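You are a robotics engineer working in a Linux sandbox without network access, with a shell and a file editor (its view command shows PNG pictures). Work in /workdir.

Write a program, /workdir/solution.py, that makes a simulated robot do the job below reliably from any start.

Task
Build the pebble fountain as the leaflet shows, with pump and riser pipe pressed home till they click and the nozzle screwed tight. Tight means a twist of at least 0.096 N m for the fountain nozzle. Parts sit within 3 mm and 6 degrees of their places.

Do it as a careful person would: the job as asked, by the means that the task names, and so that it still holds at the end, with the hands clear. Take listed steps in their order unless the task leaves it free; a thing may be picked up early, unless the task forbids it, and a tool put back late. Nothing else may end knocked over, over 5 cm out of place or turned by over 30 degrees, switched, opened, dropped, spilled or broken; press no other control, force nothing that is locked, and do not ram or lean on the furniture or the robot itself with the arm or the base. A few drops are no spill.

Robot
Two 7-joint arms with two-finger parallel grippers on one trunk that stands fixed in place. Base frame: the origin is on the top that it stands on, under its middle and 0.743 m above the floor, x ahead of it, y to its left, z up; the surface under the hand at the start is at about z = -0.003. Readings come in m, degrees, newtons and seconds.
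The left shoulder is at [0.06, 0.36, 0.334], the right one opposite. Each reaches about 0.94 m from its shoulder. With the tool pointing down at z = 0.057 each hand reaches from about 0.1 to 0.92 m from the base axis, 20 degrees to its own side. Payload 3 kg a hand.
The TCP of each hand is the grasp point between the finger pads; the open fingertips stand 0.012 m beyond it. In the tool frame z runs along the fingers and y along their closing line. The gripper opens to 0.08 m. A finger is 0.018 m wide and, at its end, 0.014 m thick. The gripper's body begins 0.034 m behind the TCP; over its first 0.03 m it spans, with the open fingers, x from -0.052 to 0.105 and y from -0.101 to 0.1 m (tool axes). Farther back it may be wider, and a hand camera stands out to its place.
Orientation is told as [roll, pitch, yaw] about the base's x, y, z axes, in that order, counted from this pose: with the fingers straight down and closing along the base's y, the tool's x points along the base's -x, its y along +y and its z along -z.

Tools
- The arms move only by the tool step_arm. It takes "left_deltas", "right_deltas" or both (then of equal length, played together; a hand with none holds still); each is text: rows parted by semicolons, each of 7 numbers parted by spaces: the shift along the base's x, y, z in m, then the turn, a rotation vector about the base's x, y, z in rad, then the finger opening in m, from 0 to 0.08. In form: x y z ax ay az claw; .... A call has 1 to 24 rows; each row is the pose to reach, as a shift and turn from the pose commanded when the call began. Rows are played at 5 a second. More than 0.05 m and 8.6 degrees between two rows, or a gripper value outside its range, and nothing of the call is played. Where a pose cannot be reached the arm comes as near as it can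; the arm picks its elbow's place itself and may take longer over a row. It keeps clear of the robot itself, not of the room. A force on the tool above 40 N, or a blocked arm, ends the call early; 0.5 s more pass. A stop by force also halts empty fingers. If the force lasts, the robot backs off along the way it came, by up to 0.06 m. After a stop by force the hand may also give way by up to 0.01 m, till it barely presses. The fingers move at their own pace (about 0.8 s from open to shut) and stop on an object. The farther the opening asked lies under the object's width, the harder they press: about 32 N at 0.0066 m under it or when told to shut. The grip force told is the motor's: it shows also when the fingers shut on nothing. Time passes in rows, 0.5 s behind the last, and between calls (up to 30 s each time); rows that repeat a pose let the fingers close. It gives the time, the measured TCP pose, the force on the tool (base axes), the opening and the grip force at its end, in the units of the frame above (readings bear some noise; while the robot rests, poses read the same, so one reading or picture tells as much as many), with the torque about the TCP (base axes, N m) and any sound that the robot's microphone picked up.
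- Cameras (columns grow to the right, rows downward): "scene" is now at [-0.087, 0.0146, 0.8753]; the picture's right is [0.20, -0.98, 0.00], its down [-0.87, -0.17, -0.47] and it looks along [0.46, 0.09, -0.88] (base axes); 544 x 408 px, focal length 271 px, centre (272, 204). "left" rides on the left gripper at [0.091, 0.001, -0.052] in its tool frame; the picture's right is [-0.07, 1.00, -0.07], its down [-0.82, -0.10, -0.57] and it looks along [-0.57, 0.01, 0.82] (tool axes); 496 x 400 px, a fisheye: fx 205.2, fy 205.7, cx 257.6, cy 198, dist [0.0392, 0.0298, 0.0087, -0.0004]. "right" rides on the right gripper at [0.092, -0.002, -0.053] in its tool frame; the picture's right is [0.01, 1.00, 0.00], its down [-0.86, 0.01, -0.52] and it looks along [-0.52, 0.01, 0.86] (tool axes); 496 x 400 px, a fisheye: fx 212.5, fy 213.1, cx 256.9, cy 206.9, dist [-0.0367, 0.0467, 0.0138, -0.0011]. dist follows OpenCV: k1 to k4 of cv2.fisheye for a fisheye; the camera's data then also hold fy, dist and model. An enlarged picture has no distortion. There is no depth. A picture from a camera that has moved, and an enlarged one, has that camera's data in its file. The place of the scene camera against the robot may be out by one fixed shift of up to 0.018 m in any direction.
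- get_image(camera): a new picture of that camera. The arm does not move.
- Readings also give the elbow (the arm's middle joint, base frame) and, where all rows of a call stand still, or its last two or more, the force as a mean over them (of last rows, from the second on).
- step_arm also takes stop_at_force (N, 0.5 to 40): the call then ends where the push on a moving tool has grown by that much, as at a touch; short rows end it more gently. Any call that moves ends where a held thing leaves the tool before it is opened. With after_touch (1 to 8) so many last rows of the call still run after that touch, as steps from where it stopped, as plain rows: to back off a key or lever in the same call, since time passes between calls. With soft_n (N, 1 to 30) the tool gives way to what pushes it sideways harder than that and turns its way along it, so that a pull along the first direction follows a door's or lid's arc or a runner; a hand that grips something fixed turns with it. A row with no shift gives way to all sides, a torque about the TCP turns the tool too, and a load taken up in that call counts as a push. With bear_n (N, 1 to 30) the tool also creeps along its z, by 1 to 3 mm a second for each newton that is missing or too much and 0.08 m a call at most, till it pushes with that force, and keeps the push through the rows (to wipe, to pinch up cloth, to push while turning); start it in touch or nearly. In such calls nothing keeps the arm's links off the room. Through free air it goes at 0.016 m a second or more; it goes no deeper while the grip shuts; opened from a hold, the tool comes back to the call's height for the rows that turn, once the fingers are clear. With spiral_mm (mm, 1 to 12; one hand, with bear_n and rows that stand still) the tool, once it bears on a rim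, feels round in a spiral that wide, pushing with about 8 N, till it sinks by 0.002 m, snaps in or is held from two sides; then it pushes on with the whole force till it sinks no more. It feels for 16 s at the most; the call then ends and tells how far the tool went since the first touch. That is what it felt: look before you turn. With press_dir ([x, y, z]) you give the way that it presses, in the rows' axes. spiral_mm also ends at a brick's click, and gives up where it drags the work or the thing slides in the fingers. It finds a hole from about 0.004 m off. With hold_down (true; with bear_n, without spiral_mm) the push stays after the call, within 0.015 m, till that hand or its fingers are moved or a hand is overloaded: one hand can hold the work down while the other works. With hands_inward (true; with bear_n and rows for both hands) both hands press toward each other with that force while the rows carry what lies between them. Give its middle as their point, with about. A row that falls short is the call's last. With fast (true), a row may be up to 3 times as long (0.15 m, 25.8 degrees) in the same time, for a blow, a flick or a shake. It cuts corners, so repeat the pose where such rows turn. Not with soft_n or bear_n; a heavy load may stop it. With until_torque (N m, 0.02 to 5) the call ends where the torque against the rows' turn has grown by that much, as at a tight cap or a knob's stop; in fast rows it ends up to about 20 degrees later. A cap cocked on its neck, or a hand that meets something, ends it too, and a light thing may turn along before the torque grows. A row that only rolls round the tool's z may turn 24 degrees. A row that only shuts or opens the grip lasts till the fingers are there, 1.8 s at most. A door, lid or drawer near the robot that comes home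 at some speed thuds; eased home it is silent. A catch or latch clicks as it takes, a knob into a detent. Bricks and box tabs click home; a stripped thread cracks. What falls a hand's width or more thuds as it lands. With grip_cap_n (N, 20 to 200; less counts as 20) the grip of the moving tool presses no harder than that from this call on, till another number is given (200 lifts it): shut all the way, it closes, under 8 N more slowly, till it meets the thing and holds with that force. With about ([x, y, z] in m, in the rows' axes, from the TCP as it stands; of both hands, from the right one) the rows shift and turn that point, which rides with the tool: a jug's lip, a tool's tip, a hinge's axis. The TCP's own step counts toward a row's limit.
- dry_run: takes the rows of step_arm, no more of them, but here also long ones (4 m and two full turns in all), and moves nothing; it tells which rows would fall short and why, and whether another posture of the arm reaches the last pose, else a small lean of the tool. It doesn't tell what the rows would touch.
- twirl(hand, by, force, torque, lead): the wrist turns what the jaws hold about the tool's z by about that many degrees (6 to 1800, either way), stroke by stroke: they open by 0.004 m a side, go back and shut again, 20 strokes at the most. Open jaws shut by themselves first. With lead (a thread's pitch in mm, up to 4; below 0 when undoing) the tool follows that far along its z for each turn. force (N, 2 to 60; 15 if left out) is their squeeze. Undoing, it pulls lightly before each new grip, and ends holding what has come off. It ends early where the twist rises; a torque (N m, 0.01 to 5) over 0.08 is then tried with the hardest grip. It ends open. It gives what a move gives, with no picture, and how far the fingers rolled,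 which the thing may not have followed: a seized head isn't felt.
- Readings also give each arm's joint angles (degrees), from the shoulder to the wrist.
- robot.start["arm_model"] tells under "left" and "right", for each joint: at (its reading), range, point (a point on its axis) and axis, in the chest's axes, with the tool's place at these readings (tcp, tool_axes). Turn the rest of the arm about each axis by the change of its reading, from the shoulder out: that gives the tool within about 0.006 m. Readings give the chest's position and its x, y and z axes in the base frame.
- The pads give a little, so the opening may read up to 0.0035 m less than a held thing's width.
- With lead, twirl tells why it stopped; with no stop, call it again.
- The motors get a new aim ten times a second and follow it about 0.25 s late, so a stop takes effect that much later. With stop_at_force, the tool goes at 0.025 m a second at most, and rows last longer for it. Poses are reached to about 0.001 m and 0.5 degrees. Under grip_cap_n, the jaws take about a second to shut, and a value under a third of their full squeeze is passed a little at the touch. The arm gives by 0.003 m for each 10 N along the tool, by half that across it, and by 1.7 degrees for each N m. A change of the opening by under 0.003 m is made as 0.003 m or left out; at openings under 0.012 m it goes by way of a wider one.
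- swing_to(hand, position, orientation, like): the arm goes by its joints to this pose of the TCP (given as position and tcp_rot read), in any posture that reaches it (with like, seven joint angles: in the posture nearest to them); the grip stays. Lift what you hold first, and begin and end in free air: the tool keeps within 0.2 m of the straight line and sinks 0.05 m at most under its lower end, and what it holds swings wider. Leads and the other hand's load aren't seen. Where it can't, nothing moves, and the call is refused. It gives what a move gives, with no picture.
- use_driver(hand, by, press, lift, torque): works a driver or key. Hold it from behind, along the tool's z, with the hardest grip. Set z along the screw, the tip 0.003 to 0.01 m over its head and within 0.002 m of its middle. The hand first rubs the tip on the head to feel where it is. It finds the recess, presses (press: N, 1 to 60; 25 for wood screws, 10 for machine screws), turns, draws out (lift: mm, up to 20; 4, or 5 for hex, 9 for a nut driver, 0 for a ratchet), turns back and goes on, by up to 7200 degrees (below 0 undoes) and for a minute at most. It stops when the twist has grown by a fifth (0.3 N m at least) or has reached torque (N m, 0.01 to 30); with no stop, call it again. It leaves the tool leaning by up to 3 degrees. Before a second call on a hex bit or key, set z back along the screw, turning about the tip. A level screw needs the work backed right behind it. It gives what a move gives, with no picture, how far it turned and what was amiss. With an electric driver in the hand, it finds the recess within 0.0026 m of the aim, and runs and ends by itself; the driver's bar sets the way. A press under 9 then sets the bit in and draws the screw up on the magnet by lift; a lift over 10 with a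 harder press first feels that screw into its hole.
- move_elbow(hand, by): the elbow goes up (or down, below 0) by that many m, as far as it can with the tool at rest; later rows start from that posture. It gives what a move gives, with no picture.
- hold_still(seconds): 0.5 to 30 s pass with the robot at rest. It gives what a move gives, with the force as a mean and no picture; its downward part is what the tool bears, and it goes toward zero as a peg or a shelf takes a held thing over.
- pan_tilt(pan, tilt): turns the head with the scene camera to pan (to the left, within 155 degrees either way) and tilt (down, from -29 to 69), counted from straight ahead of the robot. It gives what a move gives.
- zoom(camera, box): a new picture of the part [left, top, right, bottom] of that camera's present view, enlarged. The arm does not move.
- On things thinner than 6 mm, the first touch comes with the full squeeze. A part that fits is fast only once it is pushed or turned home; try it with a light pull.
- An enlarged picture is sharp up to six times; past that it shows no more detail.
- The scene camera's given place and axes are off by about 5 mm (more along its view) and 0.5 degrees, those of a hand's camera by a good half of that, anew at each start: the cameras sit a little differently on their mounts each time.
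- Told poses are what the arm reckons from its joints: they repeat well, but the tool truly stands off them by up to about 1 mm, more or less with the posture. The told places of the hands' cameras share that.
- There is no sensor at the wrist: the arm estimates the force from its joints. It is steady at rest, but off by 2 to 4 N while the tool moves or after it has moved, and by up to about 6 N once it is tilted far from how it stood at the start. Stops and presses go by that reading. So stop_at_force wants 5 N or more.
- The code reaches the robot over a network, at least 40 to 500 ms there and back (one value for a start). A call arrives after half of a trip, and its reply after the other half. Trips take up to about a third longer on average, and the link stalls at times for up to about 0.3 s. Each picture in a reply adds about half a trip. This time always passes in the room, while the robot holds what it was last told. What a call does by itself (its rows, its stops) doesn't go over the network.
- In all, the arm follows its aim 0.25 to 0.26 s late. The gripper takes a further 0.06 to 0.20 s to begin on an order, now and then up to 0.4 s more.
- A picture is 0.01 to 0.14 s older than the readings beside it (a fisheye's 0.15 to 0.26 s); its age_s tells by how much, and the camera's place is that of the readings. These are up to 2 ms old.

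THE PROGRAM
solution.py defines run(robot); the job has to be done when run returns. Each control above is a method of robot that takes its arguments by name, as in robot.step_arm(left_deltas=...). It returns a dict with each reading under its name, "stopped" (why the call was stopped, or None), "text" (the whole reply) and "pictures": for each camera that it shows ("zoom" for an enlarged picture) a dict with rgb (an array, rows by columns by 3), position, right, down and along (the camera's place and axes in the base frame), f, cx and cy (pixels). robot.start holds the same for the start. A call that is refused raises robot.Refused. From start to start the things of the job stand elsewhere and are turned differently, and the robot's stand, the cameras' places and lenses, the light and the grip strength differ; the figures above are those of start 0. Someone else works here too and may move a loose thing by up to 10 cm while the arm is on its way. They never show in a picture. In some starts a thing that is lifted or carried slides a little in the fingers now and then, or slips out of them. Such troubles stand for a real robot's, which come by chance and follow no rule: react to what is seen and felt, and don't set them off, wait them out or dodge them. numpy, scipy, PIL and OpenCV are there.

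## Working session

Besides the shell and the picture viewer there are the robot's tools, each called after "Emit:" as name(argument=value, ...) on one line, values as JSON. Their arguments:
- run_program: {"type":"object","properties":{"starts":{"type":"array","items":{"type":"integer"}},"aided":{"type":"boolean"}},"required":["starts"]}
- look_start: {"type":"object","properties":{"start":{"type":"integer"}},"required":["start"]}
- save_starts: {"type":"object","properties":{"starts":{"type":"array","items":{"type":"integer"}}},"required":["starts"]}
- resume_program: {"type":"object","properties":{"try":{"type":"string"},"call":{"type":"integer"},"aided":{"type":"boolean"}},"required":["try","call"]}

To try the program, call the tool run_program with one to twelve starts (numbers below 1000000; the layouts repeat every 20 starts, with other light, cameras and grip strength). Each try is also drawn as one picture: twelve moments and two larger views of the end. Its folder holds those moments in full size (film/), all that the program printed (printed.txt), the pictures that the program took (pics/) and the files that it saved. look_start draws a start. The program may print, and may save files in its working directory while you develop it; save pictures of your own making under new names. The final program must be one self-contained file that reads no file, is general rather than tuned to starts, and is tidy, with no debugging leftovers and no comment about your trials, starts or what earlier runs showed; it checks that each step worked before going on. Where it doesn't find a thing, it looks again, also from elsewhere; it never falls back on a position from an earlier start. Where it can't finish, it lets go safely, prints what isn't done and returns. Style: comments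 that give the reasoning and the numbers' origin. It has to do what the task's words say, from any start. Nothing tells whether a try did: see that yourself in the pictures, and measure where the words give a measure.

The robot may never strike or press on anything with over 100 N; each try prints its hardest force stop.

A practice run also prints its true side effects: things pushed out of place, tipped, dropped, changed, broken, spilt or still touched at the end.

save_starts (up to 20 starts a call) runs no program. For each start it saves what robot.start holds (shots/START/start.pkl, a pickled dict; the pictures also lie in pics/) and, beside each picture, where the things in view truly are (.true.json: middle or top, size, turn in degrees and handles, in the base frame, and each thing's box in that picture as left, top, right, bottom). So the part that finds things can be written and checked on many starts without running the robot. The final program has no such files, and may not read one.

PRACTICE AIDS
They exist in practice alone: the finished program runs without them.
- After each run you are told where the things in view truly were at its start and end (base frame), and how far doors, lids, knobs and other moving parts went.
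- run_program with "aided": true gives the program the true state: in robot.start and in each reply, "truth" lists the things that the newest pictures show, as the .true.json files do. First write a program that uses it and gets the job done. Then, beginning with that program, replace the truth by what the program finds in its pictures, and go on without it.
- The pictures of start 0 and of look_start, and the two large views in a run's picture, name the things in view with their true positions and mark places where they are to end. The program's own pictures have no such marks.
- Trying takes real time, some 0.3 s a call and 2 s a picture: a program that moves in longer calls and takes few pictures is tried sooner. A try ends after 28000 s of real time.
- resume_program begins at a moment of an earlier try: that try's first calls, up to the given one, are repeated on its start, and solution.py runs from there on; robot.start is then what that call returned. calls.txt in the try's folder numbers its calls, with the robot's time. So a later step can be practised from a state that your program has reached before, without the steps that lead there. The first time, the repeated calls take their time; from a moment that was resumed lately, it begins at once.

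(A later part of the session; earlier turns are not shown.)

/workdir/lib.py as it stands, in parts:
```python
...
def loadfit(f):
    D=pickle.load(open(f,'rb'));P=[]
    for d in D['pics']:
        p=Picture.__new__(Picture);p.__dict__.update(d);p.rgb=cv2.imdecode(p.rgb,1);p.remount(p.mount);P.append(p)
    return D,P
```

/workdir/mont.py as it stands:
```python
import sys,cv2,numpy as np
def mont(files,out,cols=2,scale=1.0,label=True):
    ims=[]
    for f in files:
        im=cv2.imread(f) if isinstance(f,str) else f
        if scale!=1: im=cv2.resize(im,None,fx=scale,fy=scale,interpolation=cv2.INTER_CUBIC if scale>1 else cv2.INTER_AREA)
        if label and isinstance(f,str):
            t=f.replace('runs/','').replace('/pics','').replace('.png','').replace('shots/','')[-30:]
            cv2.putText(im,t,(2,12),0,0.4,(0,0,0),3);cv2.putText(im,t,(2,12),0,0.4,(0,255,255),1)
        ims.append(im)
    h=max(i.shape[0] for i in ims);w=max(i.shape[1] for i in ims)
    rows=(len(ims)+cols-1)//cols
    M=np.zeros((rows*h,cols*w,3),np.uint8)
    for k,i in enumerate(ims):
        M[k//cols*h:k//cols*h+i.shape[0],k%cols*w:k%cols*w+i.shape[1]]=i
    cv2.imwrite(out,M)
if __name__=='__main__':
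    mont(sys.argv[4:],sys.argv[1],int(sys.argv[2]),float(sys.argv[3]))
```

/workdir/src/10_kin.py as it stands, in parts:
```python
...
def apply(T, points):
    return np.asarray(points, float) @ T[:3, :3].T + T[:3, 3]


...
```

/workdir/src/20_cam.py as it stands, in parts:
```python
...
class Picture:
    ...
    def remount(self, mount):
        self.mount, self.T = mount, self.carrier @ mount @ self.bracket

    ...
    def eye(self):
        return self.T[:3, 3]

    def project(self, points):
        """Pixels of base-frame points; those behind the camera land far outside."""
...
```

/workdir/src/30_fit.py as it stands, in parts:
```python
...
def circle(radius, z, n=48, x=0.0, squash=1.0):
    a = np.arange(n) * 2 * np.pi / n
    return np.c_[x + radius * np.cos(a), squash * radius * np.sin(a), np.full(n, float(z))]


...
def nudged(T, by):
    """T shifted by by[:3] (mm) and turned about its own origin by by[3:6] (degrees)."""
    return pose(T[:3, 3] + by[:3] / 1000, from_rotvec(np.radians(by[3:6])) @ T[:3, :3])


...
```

```bash
cd /workdir && cat > lg.sh <<'E'
#!/bin/sh
# lg.sh RUN_START(e.g. 033*61) [from-step [to-step]] : compact log
f=$(ls -d /workdir/runs/$1)/log.txt
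awk -v a=${2:-0} -v b=${3:-99} '/^== step/{s=$3} s>=a && s<=b' $f | grep -E "^  fit|==|  in |STOP|REFUSED|heard|rolled|press|^!!" | sed -e 's/stopped in row//; s/(.* hand): the force on the tool changed.*//; s/ seen [0-9.]*//; s/ clo [0-9.]*//; s/^  fit [0-9]*_\([0-9a-z_]*\) [a-z ]* sup/\1/; s/  */ /g' | awk '{k=$1; sub(/^[0-9]*_/,"",k); if(!(k=="measure_seat" && k==p)) print; p=k}' | cut -c1-${W:-140}
E
cat > why.sh <<'E'
#!/bin/sh
# why.sh RUN_START [n] : lines before each trouble
grep -B${2:-1} "^!!" $(ls -d /workdir/runs/$1)/log.txt | grep -v "^--" | sed 's/  */ /g; s/hand out of reach, approached as far as the arm can//' | cut -c1-${W:-300}
E
chmod +x why.sh; ./lg.sh '033*61' 0 4 | grep -v calibrate; for s in 62 63 64 65; do echo "#### $s"; ./why.sh "033*$s"; done
```

```text
== step 0 pump call 83
007_examine 0.76 mv [-1.57 2.19 -2.61 1.2 ] at [231.2 111.8 -3.6] 28.1 sc 1.002
008_take 0.69 mv [ 0.92 3. -3.02 -0.58 -0.76] at [234.5 112.4 -4. ] 27.5 sc 0.995
009_check_hold 0.56 mv [-1.11 -0.17 -0.67] at [373.6 143. 111.9] 80.8 sc 0.995
010_check_hold 0.96 mv [-1.65 -0.79 -1.01 -1.48 -1.02 0.52] at [373. 142.4 110.9] 81.9 sc 0.995
011_measure_seat 0.57 mv [-0.74 0.28 -3.46 0.6 ] at [373.7 143.3 -4.4] -97.8 sc 1.002
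107 172 glide<feel_down<insert r [374.6 140.6 49.2] F [-1.2, 1.2, 2.2] w 0.0432 STOP 7 
 in pump: left 6.7 short 0.0 depth 8.0 off [-0.74 0.28 -3.46] err [0.15 0.45]
013_check_hold 0.97 mv [ 0.04 0.35 -0.05] at [373.5 143. 74.8] 82.0 sc 0.995
014_measure_seat 0.48 mv [-1.45 0.35 -3.91 1.58] at [373. 143.3 -4.9] -96.8 sc 1.002
118 187 glide<feel_down<insert r [373.7 139.8 49. ] F [-0.8, 0.6, 2.9] w 0.0432 STOP 6 
 in pump: left 6.9 short 0.0 depth 8.0 off [-1.45 0.35 -3.91] err [-0.07 -0.08]
016_check_hold 0.94 mv [-0.11 -0.47 -0.07] at [372.8 142.6 74.9] 83.3 sc 0.995
017_measure_seat 0.46 mv [-1.63 0.4 -3.98 1.75] at [372.8 143.4 -5. ] -96.6 sc 1.002
129 204 glide<feel_down<insert r [371.5 142.4 49.4] F [-2.8, 0.6, 1.9] w 0.0432 STOP 8 
 in pump: left 4.9 short 0.0 depth 8.0 off [-4.6 2.52 -1.52] err [-0.31 0.08]
019_check_hold 0.93 mv [ 0.21 0.11 -0.07] at [370.9 144.9 76.5] 80.8 sc 0.995
020_measure_seat 0.49 mv [-1.41 0.19 -3.79 1.49] at [373. 143.2 -4.8] -96.9 sc 1.002
140 220 glide<feel_down<insert r [372.4 140.4 49. ] F [-0.4, 0.7, 3.0] w 0.0432 STOP 7 
 in pump: left 6.8 short 0.0 depth 8.0 off [-1.41 0.19 -3.79] err [-0.12 0.19]
022_check_hold 0.92 mv [-0.23 -0.04 -0.02] at [371.3 143.4 74.6] 83.1 sc 0.995
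023_measure_seat 0.53 mv [-1.13 0.34 -3.99 1.19] at [373.3 143.3 -5. ] -97.2 sc 1.002
151 236 glide<feel_down<insert r [370.3 144.5 48. ] F [-2.7, 0.8, 2.0] w 0.0432 STOP 9 
 in pump: left 2.7 short 0.0 depth 8.0 off [-4.09 2.6 -0.66] err [-1.04 0.82]
152 239 press<press_home r [370.1 145. 47.6] F [-8.1, -4.2, 18.3] w 0.0432 
153 242 press<press_home r [370.2 145.1 47.5] F [-9.9, -8.2, 27.4] w 0.0432 
154 244 press<press_home r [370.2 145.2 47.4] F [-10.6, -9.7, 30.4] w 0.0432 
155 246 glide<press_home r [370.1 145.1 47.4] F [-5.4, -1.0, 8.6] w 0.0432 
!! the pump did not click
== step 0 pump call 194
025_examine 0.79 mv [-1.04 1.39 -2.64 -0.53] at [319.8 -52.3 -3.6] 29.7 sc 1.002
026_take 0.73 mv [ 1.01 2.56 -3.04 -1.53 -0.74] at [323.3 -51.3 -4. ] 28.2 sc 0.995
027_check_hold 0.53 mv [-0.91 -0.32 -0.49] at [373.8 142.9 111.6] 81.0 sc 0.995
028_check_hold 0.94 mv [-1.73 -1. -1.41 -1.53 -1.2 0.83] at [372.9 142.2 110.2] 82.3 sc 0.995
029_measure_seat 0.51 mv [-0.95 0.19 -3.51 0.62] at [373.5 143.2 -4.5] -97.7 sc 1.002
219 359 glide<feel_down<insert r [375.4 139.9 48.4] F [-0.1, 0.2, 2.1] w 0.0432 STOP 8 
 in pump: left 6.6 short 0.0 depth 8.0 off [-0.95 0.19 -3.51] err [ 0.38 -0.12]
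031_check_hold 0.91 mv [-0.04 0.16 0.07] at [373.4 143. 75.2] 82.3 sc 0.995
032_measure_seat 0.47 mv [-1.41 0.34 -3.76 1.74] at [373.1 143.3 -4.7] -96.6 sc 1.002
230 376 glide<feel_down<insert r [371.4 142. 48.4] F [-1.9, -0.1, 1.2] w 0.0432 STOP 9 
 in pump: left 4.3 short 0.0 depth 8.0 off [-4.57 1.89 -1.16] err [0.03 0.48]
034_check_hold 0.90 mv [-0.43 0. -0.02] at [369.3 144.5 77. ] 81.2 sc 0.995
035_measure_seat 0.49 mv [-0.8 0.2 -3.65 0.86] at [373.7 143.2 -4.6] -97.5 sc 1.002
241 392 glide<feel_down<insert r [372.8 141.6 48.3] F [0.5, -0.3, 4.1] w 0.0432 STOP 8 
 in pump: left 4.5 short 0.0 depth 8.0 off [-4.67 2.04 -1.51] err [-0.09 0.11]
037_check_hold 0.91 mv [ 0.25 0.01 -0.02] at [370.7 144.5 77.1] 81.1 sc 0.995
038_measure_seat 0.50 mv [-1.42 0.2 -3.99 1.38] at [373. 143.2 -5. ] -97.0 sc 1.002
252 409 glide<feel_down<insert r [370.4 142.1 48.2] F [-0.7, 1.1, 3.6] w 0.0432 STOP 8 
 in pump: left 3.9 short 0.0 depth 8.0 off [-4.23 2.19 -0.93] err [-0.31 0.11]
253 411 press<press_home r [369.6 143.7 40.3] F [-8.7, -3.1, 18.1] w 0.0432 {'heard': 'snap'}
254 412 glide<press_home r [369.6 143.7 40.3] F [-5.6, 2.4, 6.3] w 0.0432 
040_check_seated 0.74 mv [-0.68 1.32 1.42 -0.88] at [373.8 144.3 10.8] -99.3 sc 1.002
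== step 1 filter call 257
041_examine 0.73 mv [ 0.68 -0.43 -0.48 0.91] at [497.9 24.6 -1.5] 146.3 sc 1.002
042_take 0.60 mv [ 0.44 2.3 -0.48 -1.55 -0.13] at [501. 27.2 -1.5] 144.8 sc 1.001
043_check_hold 0.44 mv [ 0.37 -0.29 -0.06] at [380.2 180. 111.6] 81.9 sc 1.001
044_measure_seat 0.41 mv [1.07 1.39 0.03 1.18] at [375.5 144.4 -0.9] -97.2 sc 1.002
280 453 glide<feel_down<insert r [377.3 188.9 45.9] F [0.3, -0.5, 2.5] w 0.0352 STOP 3 
 in filter: left 12.6 short 0.0 depth 8.0 off [ 1.18 6.36 -4.44] err [0.16 0.34]
046_check_hold 0.54 mv [-0.29 0.79 -0.1 ] at [381.2 186.9 78.4] 81.8 sc 1.001
047_check_hold 0.98 mv [-1.6 5.52 -8.19 1.16 1.36 1.4 ] at [379.8 191.6 70.2] 83.3 sc 1.001
048_measure_seat 0.56 mv [-0.27 -0.13 4.4 0.11] at [374.2 142.9 3.4] -98.3 sc 1.002
290 467 glide<feel_down<insert r [375.7 177.1 70.7] F [-0.9, -0.1, 2.8] w 0.0352 STOP 11 
 in filter: left 20.4 short 0.0 depth 8.0 off [-0.35 -0.12 4.4 ] err [-0.56 -0.26]
050_check_hold 0.98 mv [ 0.02 0.1 -0.06] at [379.8 180.1 94.9] 81.5 sc 1.001
051_measure_seat 0.40 mv [ 0.97 2.81 -1.18 1.69] at [375.4 145.8 -2.2] -96.7 sc 1.002
301 483 glide<feel_down<insert r [377.7 181.8 49.9] F [0.0, -0.7, 3.6] w 0.0352 STOP 6 
 in filter: left 8.5 short 0.0 depth 8.0 off [ 1.28 5.86 -4.46] err [ 0.01 -0.26]
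053_check_hold 1.00 mv [ 0.03 -0.22 0. ] at [381. 184.6 74.2] 81.5 sc 1.001
054_measure_seat 0.43 mv [ 0.77 2.87 -0.89 1.69] at [375.2 145.9 -1.9] -96.7 sc 1.002
312 499 glide<feel_down<insert r [378.4 185.2 49.7] F [-0.2, 0.0, 3.5] w 0.0352 STOP 6 
 in filter: left 8.4 short 0.0 depth 8.0 off [ 1.02 5.81 -4.56] err [0.66 0.6 ]
056_check_hold 0.98 mv [-0.03 -0.6 -0.07] at [381.1 186.7 74.3] 81.7 sc 1.001
057_check_hold 0.98 mv [-0.11 -0.64 -0.04 -0.37 0.22 0.09] at [381. 186.6 74.2] 81.9 sc 1.001
058_measure_seat 0.40 mv [ 0.71 1.9 -0.9 1.65] at [375.2 144.9 -1.9] -96.7 sc 1.002
323 515 glide<feel_down<insert r [380.2 182.6 50.2] F [0.9, -0.1, 2.6] w 0.0352 STOP 7 
 in filter: left 5.2 short 0.0 depth 8.0 off [ 2.33 4.96 -0.92] err [ 0.18 -0.21]
060_check_hold 1.00 mv [-0.2 0.25 0.07] at [383. 185.3 77.6] 81.4 sc 1.001
061_measure_seat 0.49 mv [-0.23 0.26 1.72 0.16] at [374.2 143.2 0.7] -98.2 sc 1.002
334 531 glide<feel_down<insert r [378.1 182.4 49.9] F [-1.3, -0.2, 2.9] w 0.0352 STOP 8 
 in filter: left 4.9 short 0.0 depth 8.0 off [ 2.5 4.89 -0.85] err [ 0.08 -0.46]
063_check_hold 0.98 mv [-0.05 -0.06 -0.04] at [380.9 185.3 77.2] 81.3 sc 1.001
064_measure_seat 0.46 mv [1.1 2.27 0.26 1.16] at [375.6 145.3 -0.7] -97.2 sc 1.002
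345 547 glide<feel_down<insert r [378. 181.4 49.8] F [0.7, -1.0, 3.7] w 0.0352 STOP 6 
 in filter: left 8.4 short 0.0 depth 8.0 off [ 1.23 5.64 -4.45] err [0.32 0.34]
066_check_hold 0.98 mv [-0.11 0.24 -0.1 ] at [380.5 183.7 74.1] 82.1 sc 1.001
067_measure_seat 0.37 mv [ 0.74 2.22 -0.63 1.78] at [375.2 145.2 -1.6] -96.6 sc 1.002
 in filter: left -1.5 short 0.0 depth 8.0 off [ 2.38 4.6 -0.53] err [0.51 0.54]
069_check_seated 0.89 mv [ 2.18 5.85 -0.4 -0.34] at [382.1 186.2 9. ] -98.7 sc 1.002
== step 2 filter call 359
070_examine 0.73 mv [-0.49 -0.1 -0.81 2.36] at [200. 19.1 -1.8] 131.2 sc 1.002
071_take 0.81 mv [-1.34 2.84 -3.72 -1.8 -0.95] at [201. 22.2 -4.7] 129.4 sc 0.993
072_check_hold 0.80 mv [-0.49 0.11 -0.04] at [368.7 105.7 111.8] 81.8 sc 0.993
073_measure_seat 0.61 mv [ 0.99 3.96 -4.28 -0.13] at [375.4 146.9 -5.3] -98.5 sc 1.002
381 602 glide<feel_down<insert r [367.3 108.7 49.6] F [-1.0, 0.9, 0.7] w 0.0352 STOP 6 
 in filter: left 9.0 short 0.0 depth 8.0 off [ 0.9 3.97 -4.28] err [-0.01 0.19]
075_check_hold 0.85 mv [ 0.08 -0.57 -0.19] at [370. 109.3 75. ] 81.6 sc 0.993
076_check_hold 1.00 mv [-0.39 -0.43 -0.29 -1.02 1.56 1.48] at [369.5 109.5 74.7] 83.3 sc 0.993
077_measure_seat 0.49 mv [-0.33 2.66 -1.39 0.56] at [374.1 145.7 -2.4] -97.8 sc 1.002
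 in filter: left 0.4 short 0.0 depth 8.0 off [ 2.24 3.2 -1.74] err [0.65 1.03]
079_check_seated 0.62 mv [ 1.37 -1.58 -0.1 -0.51] at [370.3 104. 9.3] -98.9 sc 1.002
== step 3 pipe call 395
080_examine 0.53 mv [-1.14 0.58 1.66] at [492. 500. 10.3] -0.0 sc 1.002
081_take 0.80 mv [ 0.04 -0.06 -0.02 0.25 0.81 -0.01] at [492.1 500.3 8.6] 0.0 sc 1.002
082_check_hold 0.79 mv [-0.27 0.08 -0.09 0.12] at [374.5 142.6 111.4] -38.4 sc 1.002
083_measure_seat 0.65 mv [-0.23 -0.65 -1.52] at [374.2 142.3 7.8] -98.4 sc 1.002
420 665 glide<feel_down<insert l [373.3 144. 192.3] F [-0.9, 0.1, 1.8] w 0.0118 STOP 9 
 in pipe: left 3.4 short 0.0 depth 10.0 off [-0.23 -0.65 -1.52] err [0.31 0.41]
421 668 press<press_home l [374.5 142.7 191.1] F [-0.3, 1.5, 19.8] w 0.0118 {'heard': 'snap'}
422 669 glide<press_home l [374.2 143. 191.1] F [2.4, 0.0, 5.5] w 0.0118 
085_check_seated 0.61 mv [ 2.39 -3.34 -0.8 ] at [376.8 139.7 37.3] -98.4 sc 1.002
== step 4 deck call 425
086_examine 0.92 mv [-0.29 -0.88 2.05 0.22] at [206.1 478.1 1.1] 89.8 sc 1.002
087_examine 0.93 mv [-0.1 0.6 2.02 -0.02] at [206. 478.7 1. ] 89.7 sc 1.002
088_take 0.89 mv [ 0.18 -0.01 0.06 0.09 0.02] at [205.6 479.3 -0.9] 89.8 sc 1.002
444 703 swing<travel<visit<insert l [209.2 479.3 174.6] F [0.2, -0.9, -0.9] w 0.0 STOP stopped (left hand): the held thing left the tool; th
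!! the deck slipped out of the fingers
== step 4 deck call 475
089_examine 0.86 mv [-0.55 -0.36 2.35 0. ] at [234. 462.2 1.4] 105.1 sc 1.002
090_take 0.91 mv [0.03 0.15 0.21 0.08 0.06] at [233.5 462.3 -0.8] 105.2 sc 1.003
091_check_hold 0.89 mv [ 0.52 -0.37 -0.02] at [374.8 142.2 261.6] 81.7 sc 1.003
092_check_hold 0.88 mv [ 0.51 -0.43 -0.13 0.02 -0.25 -0.06] at [374.8 142.2 261.5] 81.7 sc 1.003
093_measure_seat 0.73 mv [-1.77 -0.37 1.8 ] at [372.7 142.6 39.9] -98.4 sc 1.002
 in deck: left 55.2 short 54.8 depth 159.7 off [-1.77 -0.37 1.8 ] err [-0.53 0.28]
095_check_seated 0.43 mv [-1.14 -0.6 0.7 -1.89] at [373.3 142.4 52.5] -100.3 sc 1.002
#### 62
115 180 glide<move<take l [110.4 183.6 106.6] F [-1.1, 0.3, 0.8] w 0.0275 {'left ': "row 1 (row 1: the arm would meet the robot's body; short by 0.015 m and 0.0 degrees)"}
!! the left hand fell short: None
211 353 jaws<take r [ 187.1 -438.8 23.5] F [0.0, 0.4, 0.7] w 0.0435 
!! the fingers did not close on the filter
256 433 glide<withdraw<take r [ 205.1 -528.6 72.1] F [1.1, -1.3, -1.2] w 0.0197 
!! the right arm finds no clear way
!! the right arm finds no clear way
#### 63
195 298 glide<move l [ 392.9 -199. 219.9] F [-2.3, -0.8, -1.2] w 0.0277 
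!! the left hand fell short: None
== step 3 pipe call 224
!! no pipe can be reached
== step 3 pipe call 252
!! no pipe is to be seen
#### 64
92 swing_to REFUSED it found no way there; nothing moved
!! swing_to was refused: it found no way there; nothing moved
172 327 glide<move<take r [ 21. 199.2 112.4] F [0.5, 1.6, -0.5] w 0.043 {'right ': "row 1 (row 1: the arm would meet the robot's body; short by 0.019 m and 0.0 degrees)"}
!! the right hand fell short: None
288 554 glide<move<take r [528.8 141.1 60.7] F [-0.4, 0.0, -1.6] w 0.0 STOP stopped in row 8 (right hand): the held thing left the tool; the comma 
!! the right hand fell short: stopped in row 8 (right hand): the held thing left the tool; the commanded pose is now the measured one
472 846 glide<move<insert l [227.2 118.1 252. ] F [-0.7, 0.5, 0.6] w 0.0061 
!! the pipe does not go into its seat
551 1003 glide<withdraw<take r [212.5 338. 123.7] F [-0.3, 1.3, -0.2] w 0.0 STOP stopped in row 3 (right hand): the held thing left the tool; the comma 
!! the deck cannot be fitted as it is held
590 1081 glide<take r [218.2 317.2 17.8] F [0.1, 1.7, -0.3] w 0.0371 STOP stopped in row 9 (right hand): the force on the tool changed by as muc 
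!! the fingers met something beside the deck
881 1623 glide<move<insert l [228.7 112.1 240.7] F [0.3, -0.1, -2.4] w 0.02 
!! the ring does not go into its seat
1037 1909 glide<move<insert l [228.6 109.5 241.8] F [0.0, 0.3, -2.9] w 0.0203 
!! the ring does not go into its seat
1190 2201 glide<move<insert r [230.2 115.4 243.1] F [0.6, 0.9, -2.3] w 0.0202 
!! the ring does not go into its seat
#### 65
173 swing_to REFUSED it found no way there; nothing moved
!! swing_to was refused: it found no way there; nothing moved
215 swing_to REFUSED it found no way there; nothing moved
!! swing_to was refused: it found no way there; nothing moved
251 408 glide<move<take l [ 120.5 -190.7 87.6] F [0.6, -0.7, 0.8] w 0.0285 {'left ': "row 2 (row 2: the arm would meet the robot's body; short by 0.019 m and 0.0 degrees)"}
!! the left hand fell short: None
```

```bash
cd /workdir && for s in 61 62 63 64 65; do ./lg.sh "033*$s" 0 0 | grep calibrate; echo; done; python3 - <<'E'
import glob,cv2
from mont import mont
fs=[]
for s in (61,62,63,64,65):
    for t in ('001','004'): fs+=sorted(glob.glob(f'runs/033*{s}/f00_{t}_calibrate_*.jpg'))
mont([cv2.imread(f) for f in fs],'tmp/a.png',8,.75)
E
```

```text
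001_calibrate 0.62 mv [ 3.73 -0.51 4.34 0.02 -0. -0.02] at [364.2 87. 205. ] 60.0 sc 1.000
002_calibrate 0.98 mv [-1.01 -0.53 -3.32 0.03 1.02 0.19 -0.21 0.04] at [374.4 143.2 -3.3] -98.0 sc 1.026
003_calibrate 0.94 mv [ 0.04 -0.17 0.38 0.2 -0.16 0.01 -0.1 -0.24] at [374.5 143. -2.9] -97.8 sc 1.024
004_calibrate 0.54 mv [-7.2 -1.94 -2.32 0. 0. -0. ] at [348.5 171.1 204.6] -30.1 sc 1.000
005_calibrate 0.68 mv [ 0.05 -4.66 2.55 0.17 -1.24 -0.82 0.54 -0.33] at [373. 143.4 2.6] -97.9 sc 0.972
006_calibrate 0.74 mv [ 1.41 -0.48 -1.57 -1.11 0.83 -0.43 0.69 0.58] at [374.5 143. 1. ] -99.0 sc 0.980

001_calibrate 0.60 mv [ 0.91 -0.28 3.12 0.11 0. -0.08] at [357.6 -64.2 203.4] 90.2 sc 1.000
002_calibrate 0.97 mv [ 1.33 -1.45 -8.51 0.18 2.81 -0.18 -0.43 -0.23] at [367.2 -10.1 -8.5] -90.9 sc 1.020
003_calibrate 0.88 mv [-0.01 -0.15 0.37 -0.75 -0.15 -0.18 -0.1 0.68] at [367.1 -10.2 -8.1] -91.6 sc 1.018
004_calibrate 0.56 mv [-4.29 -0.73 3.8 -0.03 -0. 0.03] at [377.8 21.5 214.7] -120.0 sc 1.000
005_calibrate 0.75 mv [ 2.39 -1.15 -6.71 -0.13 1.95 0.66 0.01 0.45] at [367. -10.6 -6.7] -90.9 sc 0.994
006_calibrate 0.77 mv [ 0.23 -0.05 -0.31 0.29 0.08 0.09 0.1 -0.23] at [367.2 -10.7 -7. ] -90.6 sc 0.995

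001_calibrate 0.52 mv [ 2.72 1.13 3.58 -0.04 0. 0.03] at [ 386.4 -186.2 210.6] 30.0 sc 1.000
002_calibrate 0.97 mv [-1.88 -1.18 -5.22 -0.26 1.96 -0.06 -0.35 0.29] at [ 393.3 -199.2 -5.2] -86.5 sc 1.009
003_calibrate 0.88 mv [-0.06 -0.17 -0.09 0.48 0.07 0.22 -0.03 -0.44] at [ 393.3 -199.3 -5.3] -86.0 sc 1.010
004_calibrate 0.51 mv [-1.38 0.67 3.5 -0.05 0. 0.04] at [ 373. -138.1 207.3] -60.0 sc 1.000
005_calibrate 0.93 mv [-0.96 1.74 -5.46 0. 1.87 0.01 -0.39 -0.02] at [ 392.7 -199.9 -5.5] -86.3 sc 1.013
006_calibrate 0.89 mv [-0.13 0.25 0.77 -0.32 -0.36 -0.07 -0.25 0.36] at [ 392.6 -199.6 -4.7] -86.6 sc 1.010

001_calibrate 0.58 mv [ 2.31 -1.06 2.23 0.02 0. -0.01] at [253.9 67.1 206.3] 119.7 sc 1.000
002_calibrate 0.98 mv [ 1.35 -1.69 -7.62 -0.07 2.4 -0.05 -0.62 0.12] at [227.3 113.7 -7.6] -175.2 sc 1.003
003_calibrate 0.94 mv [ 0. 0.27 -0.59 0.1 0.24 -0.03 0.06 -0.09] at [227.3 114. -8.2] -175.1 sc 1.006
004_calibrate 0.71 mv [ 1.85 -1.1 1.18 -0.06 0. 0.05] at [269.8 115.5 237.4] -180.0 sc 1.000
005_calibrate 0.99 mv [ 1.57 -0.9 -6.67 -0.12 1.96 0.24 -0.27 0.22] at [227. 113.2 -6.7] -175.1 sc 1.002
006_calibrate 0.91 mv [ 0. 0.02 0.41 0.1 -0.17 0.01 -0.05 -0.09] at [227. 113.2 -6.3] -175.0 sc 1.001

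001_calibrate 0.54 mv [ 4.03 1.38 2.13 0.06 0. -0.05] at [379.6 71.6 209.7] 30.1 sc 1.000
002_calibrate 0.92 mv [ -2.72 -2.05 -10.01 -0.15 3.08 -0.24 -0.5 0.03] at [383.6 85.3 -10. ] -107.1 sc 0.968
003_calibrate 0.83 mv [ 0.06 -0.02 -0.09 0.37 0.03 0.1 0. -0.36] at [383.7 85.3 -10.1] -106.7 sc 0.968
004_calibrate 0.59 mv [-1.65 1.06 0.17 -0. 0. -0. ] at [360.6 123. 207. ] -60.1 sc 1.000
005_calibrate 0.96 mv [-0.46 -0.66 -8.86 -0.05 2.99 -0.12 0.14 -0.09] at [384.1 84.6 -8.9] -107.1 sc 0.964
006_calibrate 0.97 mv [ 0.19 0.01 -0.11 -0.13 0.06 -0.01 0. 0.12] at [384.3 84.6 -9. ] -107.3 sc 0.965
```

View /workdir/tmp/a.png

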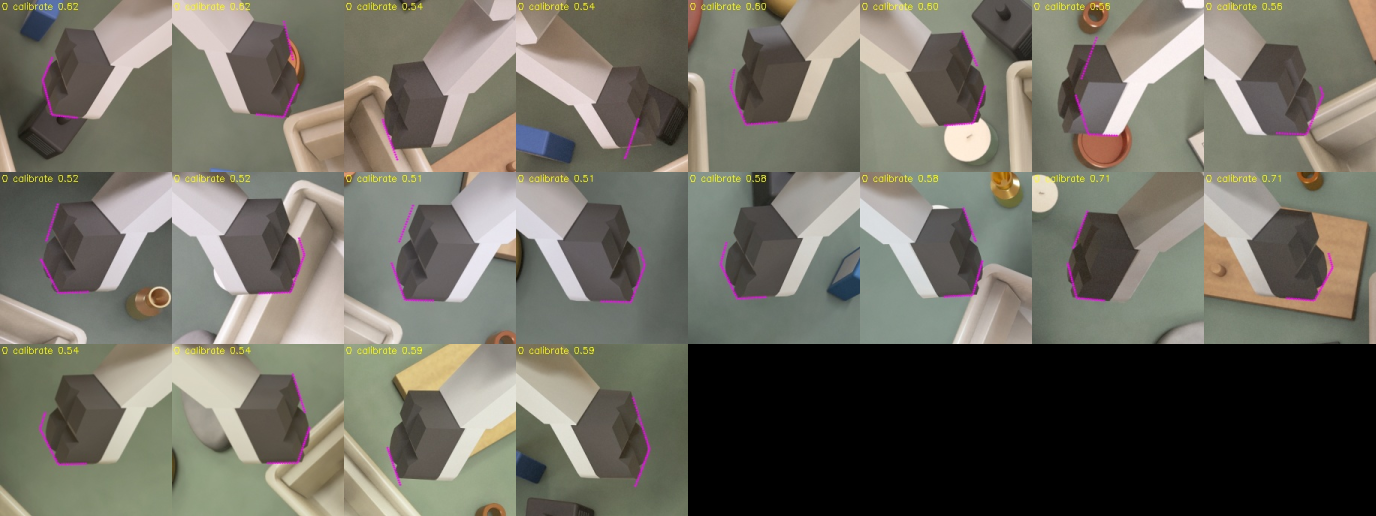

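```bash
cd /workdir && cat > tmp/l.py <<'E'
from lib import *
from mont import mont
D,P=loadfit('runs/033_start63/f00_001_calibrate.pkl')
ims=[]
for p in P:
    im=(255*(p.rgb[:,:,::-1]/255.)**.55).astype(np.uint8);print(im.shape);im=cv2.resize(im,None,fx=1.4,fy=1.4,interpolation=cv2.INTER_CUBIC)
    for x in range(0,500,50):
        cv2.putText(im,str(x),(int(x*1.4),10),0,.35,(0,0,255),1);cv2.putText(im,str(x),(0,int(x*1.4)+4),0,.35,(0,0,255),1)
        for y in range(0,500,50): cv2.circle(im,(int(x*1.4),int(y*1.4)),1,(0,0,255),-1)
    ims.append(im)
mont(ims,'tmp/a.png',2)
E
./py tmp/l.py
```

```text
(496, 496, 3)
(496, 496, 3)
```

View /workdir/tmp/a.png

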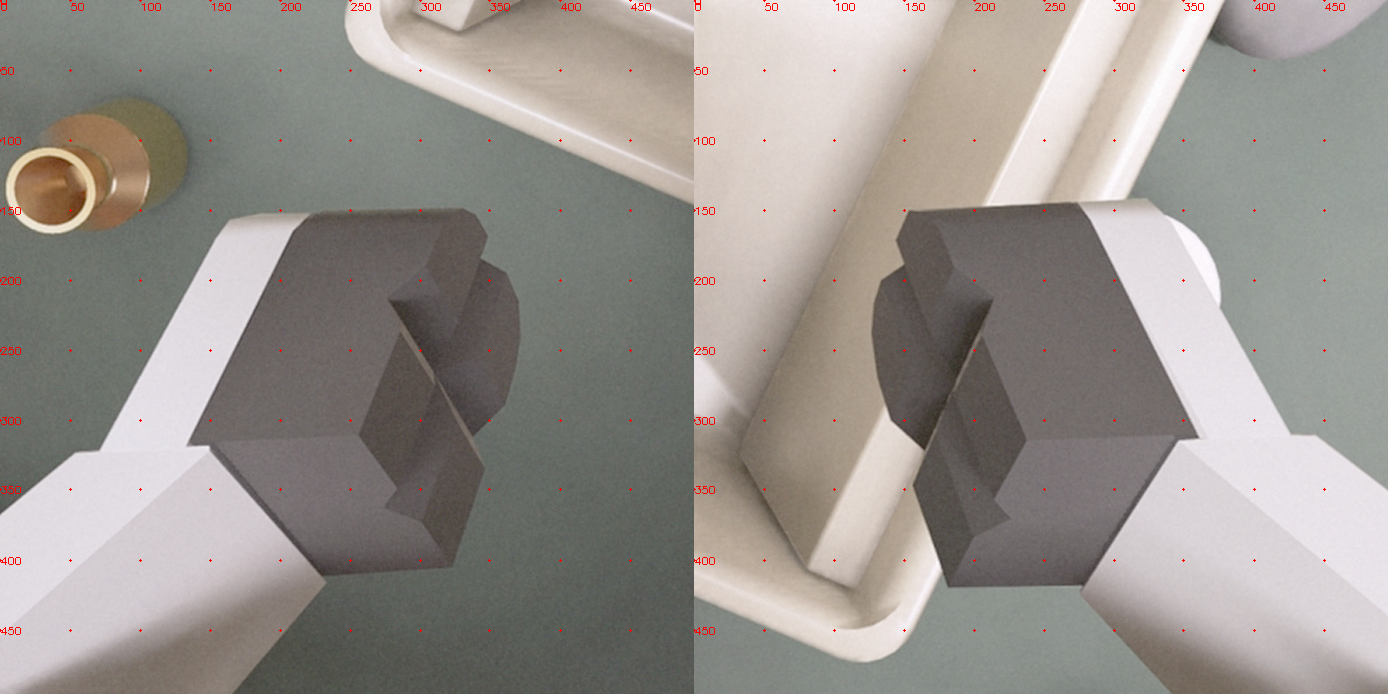

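```bash
cd /workdir && cat > tmp/l.py <<'E'
from lib import *
D,P=loadfit('runs/033_start63/f00_001_calibrate.pkl')
L=dict(A=(229,220),B=(100,450),C=(297,228),D=(188,445),E=(210,448),F=(323,574),G=(453,567),H=(484,468),I=(465,209),J=(315,213))
R=dict(A=(1160,212),B=(1290,435),C=(1090,218),D=(1200,437),E=(1178,442),F=(1084,585),G=(947,586),H=(913,484),I=(920,210),J=(1077,202))
print(P[0].bracket.round(3))
for mv in ([0,0,0,0,0,0],[2.72,1.13,3.58,.16,-.38,-.15]):
  for p in P: p.remount(nudged(np.eye(4),np.array(mv)))
  for k in L:
    u=[(np.array(L[k])+.5)/1.4-.5,(np.array(R[k])-[694,0]+.5)/1.4-.5]
    r=optimize.least_squares(lambda x:np.concatenate([p.project(apply(D['T'],np.array([x[0],s*(40+x[1]),x[2]])/1000))-v for p,s,v in zip(P,(-1,1),u)]),[0,0,0])
    print(k,r.x.round(2),r.fun.round(1))
E
./py tmp/l.py
```

```text
[[-0.01 -0.78 -0.63  0.09]
 [ 1.   -0.03  0.02  0.  ]
 [-0.04 -0.63  0.78 -0.05]
 [ 0.    0.    0.    1.  ]]
A [27.7   0.18 -7.47] [ 0.   1.7 -0.1 -1.6]
B [ 29.56  -0.83 -19.5 ] [-0.  -1.9  0.1  1.8]
C [27.49 -3.1  -7.7 ] [-0.  -1.   0.1  1. ]
D [ 29.43  -4.27 -19.37] [-0.  -1.8  0.1  1.7]
E [ 29.09  -5.02 -19.36] [-0.  -1.8  0.1  1.7]
F [ 15.11  -4.2  -18.63] [-0.  -1.2  0.1  1.2]
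G [ 16.45 -10.96 -19.06] [-0.  -2.3  0.1  2.1]
H [ 16.61 -11.01 -14.45] [-0.  -2.   0.1  1.9]
I [24.18 -9.15 -4.56] [-0.  -1.1  0.1  1. ]
J [23.44 -0.91 -3.92] [-0.  -1.4  0.1  1.4]
A [-0.08 21.44 17.76] [-0.  -0.6  0.   0.5]
B [ 1.78 20.66 -0.05] [-0.1 -4.5  0.2  4.2]
C [-0.49 16.48 17.46] [-0.1 -3.1  0.1  2.9]
D [ 1.48 15.39  0.2 ] [-0.1 -4.2  0.2  3.9]
E [ 0.9  14.26  0.24] [-0.1 -4.1  0.2  3.9]
F [-22.81  16.56   2.07] [-0.1 -3.3  0.2  3.1]
G [-20.7    5.88   1.4 ] [-0.1 -3.9  0.2  3.7]
H [-19.78   5.5    8.34] [-0.1 -3.6  0.2  3.4]
I [-5.74  7.28 22.34] [-0.  -2.7  0.1  2.5]
J [-6.71 19.81 23.2 ] [-0.1 -3.4  0.1  3.2]
```

```bash
cd /workdir && cat > tmp/l.py <<'E'
from lib import *
D,P=loadfit('runs/033_start63/f00_001_calibrate.pkl')
L=dict(A=(229,220),B=(100,450),C=(297,228),D=(188,445),E=(210,448),F=(323,574),G=(453,567),H=(484,468),I=(465,209),J=(315,213),K=(359,435),M=(401,332),N=(388,300))
R=dict(A=(1160,212),B=(1290,435),C=(1090,218),D=(1200,437),E=(1178,442),F=(1084,585),G=(947,586),H=(913,484),I=(920,210),J=(1077,202),K=(1027,440),M=(981,336),N=(993,298))
for mv in ([0,0,0,0,0,0],[2.72,1.13,3.58,.16,-.38,-.15]):
  for p in P: p.remount(nudged(np.eye(4),np.array(mv)))
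  for k in L:
    u=[(np.array(L[k])+.5)/1.4-.5,(np.array(R[k])-[694,0]+.5)/1.4-.5];X=-8.75 if k in 'FGH' else 8.75
    print(k,[optimize.least_squares(lambda x:p.project(apply(D['T'],np.array([X,s*(40+x[0]),x[1]])/1000))-v,[0,0]).x.round(2).tolist() for p,s,v in zip(P,(-1,1),u)])
E
./py tmp/l.py
```

```text
A [[14.19, 6.22], [12.68, 5.85]]
B [[14.51, -8.82], [13.11, -8.56]]
C [[9.51, 5.43], [8.25, 5.6]]
D [[9.66, -8.73], [8.26, -8.48]]
E [[8.34, -8.95], [6.96, -8.71]]
F [[8.64, -8.58], [7.31, -8.41]]
G [[0.36, -8.48], [-1.03, -8.14]]
H [[0.4, -2.07], [-1.01, -1.73]]
I [[-0.87, 6.42], [-1.85, 6.62]]
J [[8.81, 6.52], [7.95, 6.79]]
K [[0.2, -8.53], [-1.02, -8.27]]
M [[0.13, -2.21], [-1.23, -2.03]]
N [[1.71, -0.02], [0.35, 0.37]]
A [[14.95, 11.49], [15.63, 11.62]]
B [[15.31, -3.99], [16.18, -3.27]]
C [[10.13, 10.69], [11.03, 11.34]]
D [[10.31, -3.88], [11.14, -3.21]]
E [[8.94, -4.11], [9.79, -3.45]]
F [[8.88, -4.1], [9.88, -3.54]]
G [[0.38, -3.96], [1.28, -3.29]]
H [[0.42, 2.61], [1.26, 3.29]]
I [[-0.59, 11.77], [0.55, 12.34]]
J [[9.41, 11.83], [10.71, 12.57]]
K [[0.53, -3.64], [1.5, -3.03]]
M [[0.46, 2.88], [1.24, 3.41]]
N [[2.09, 5.13], [2.86, 5.9]]
```

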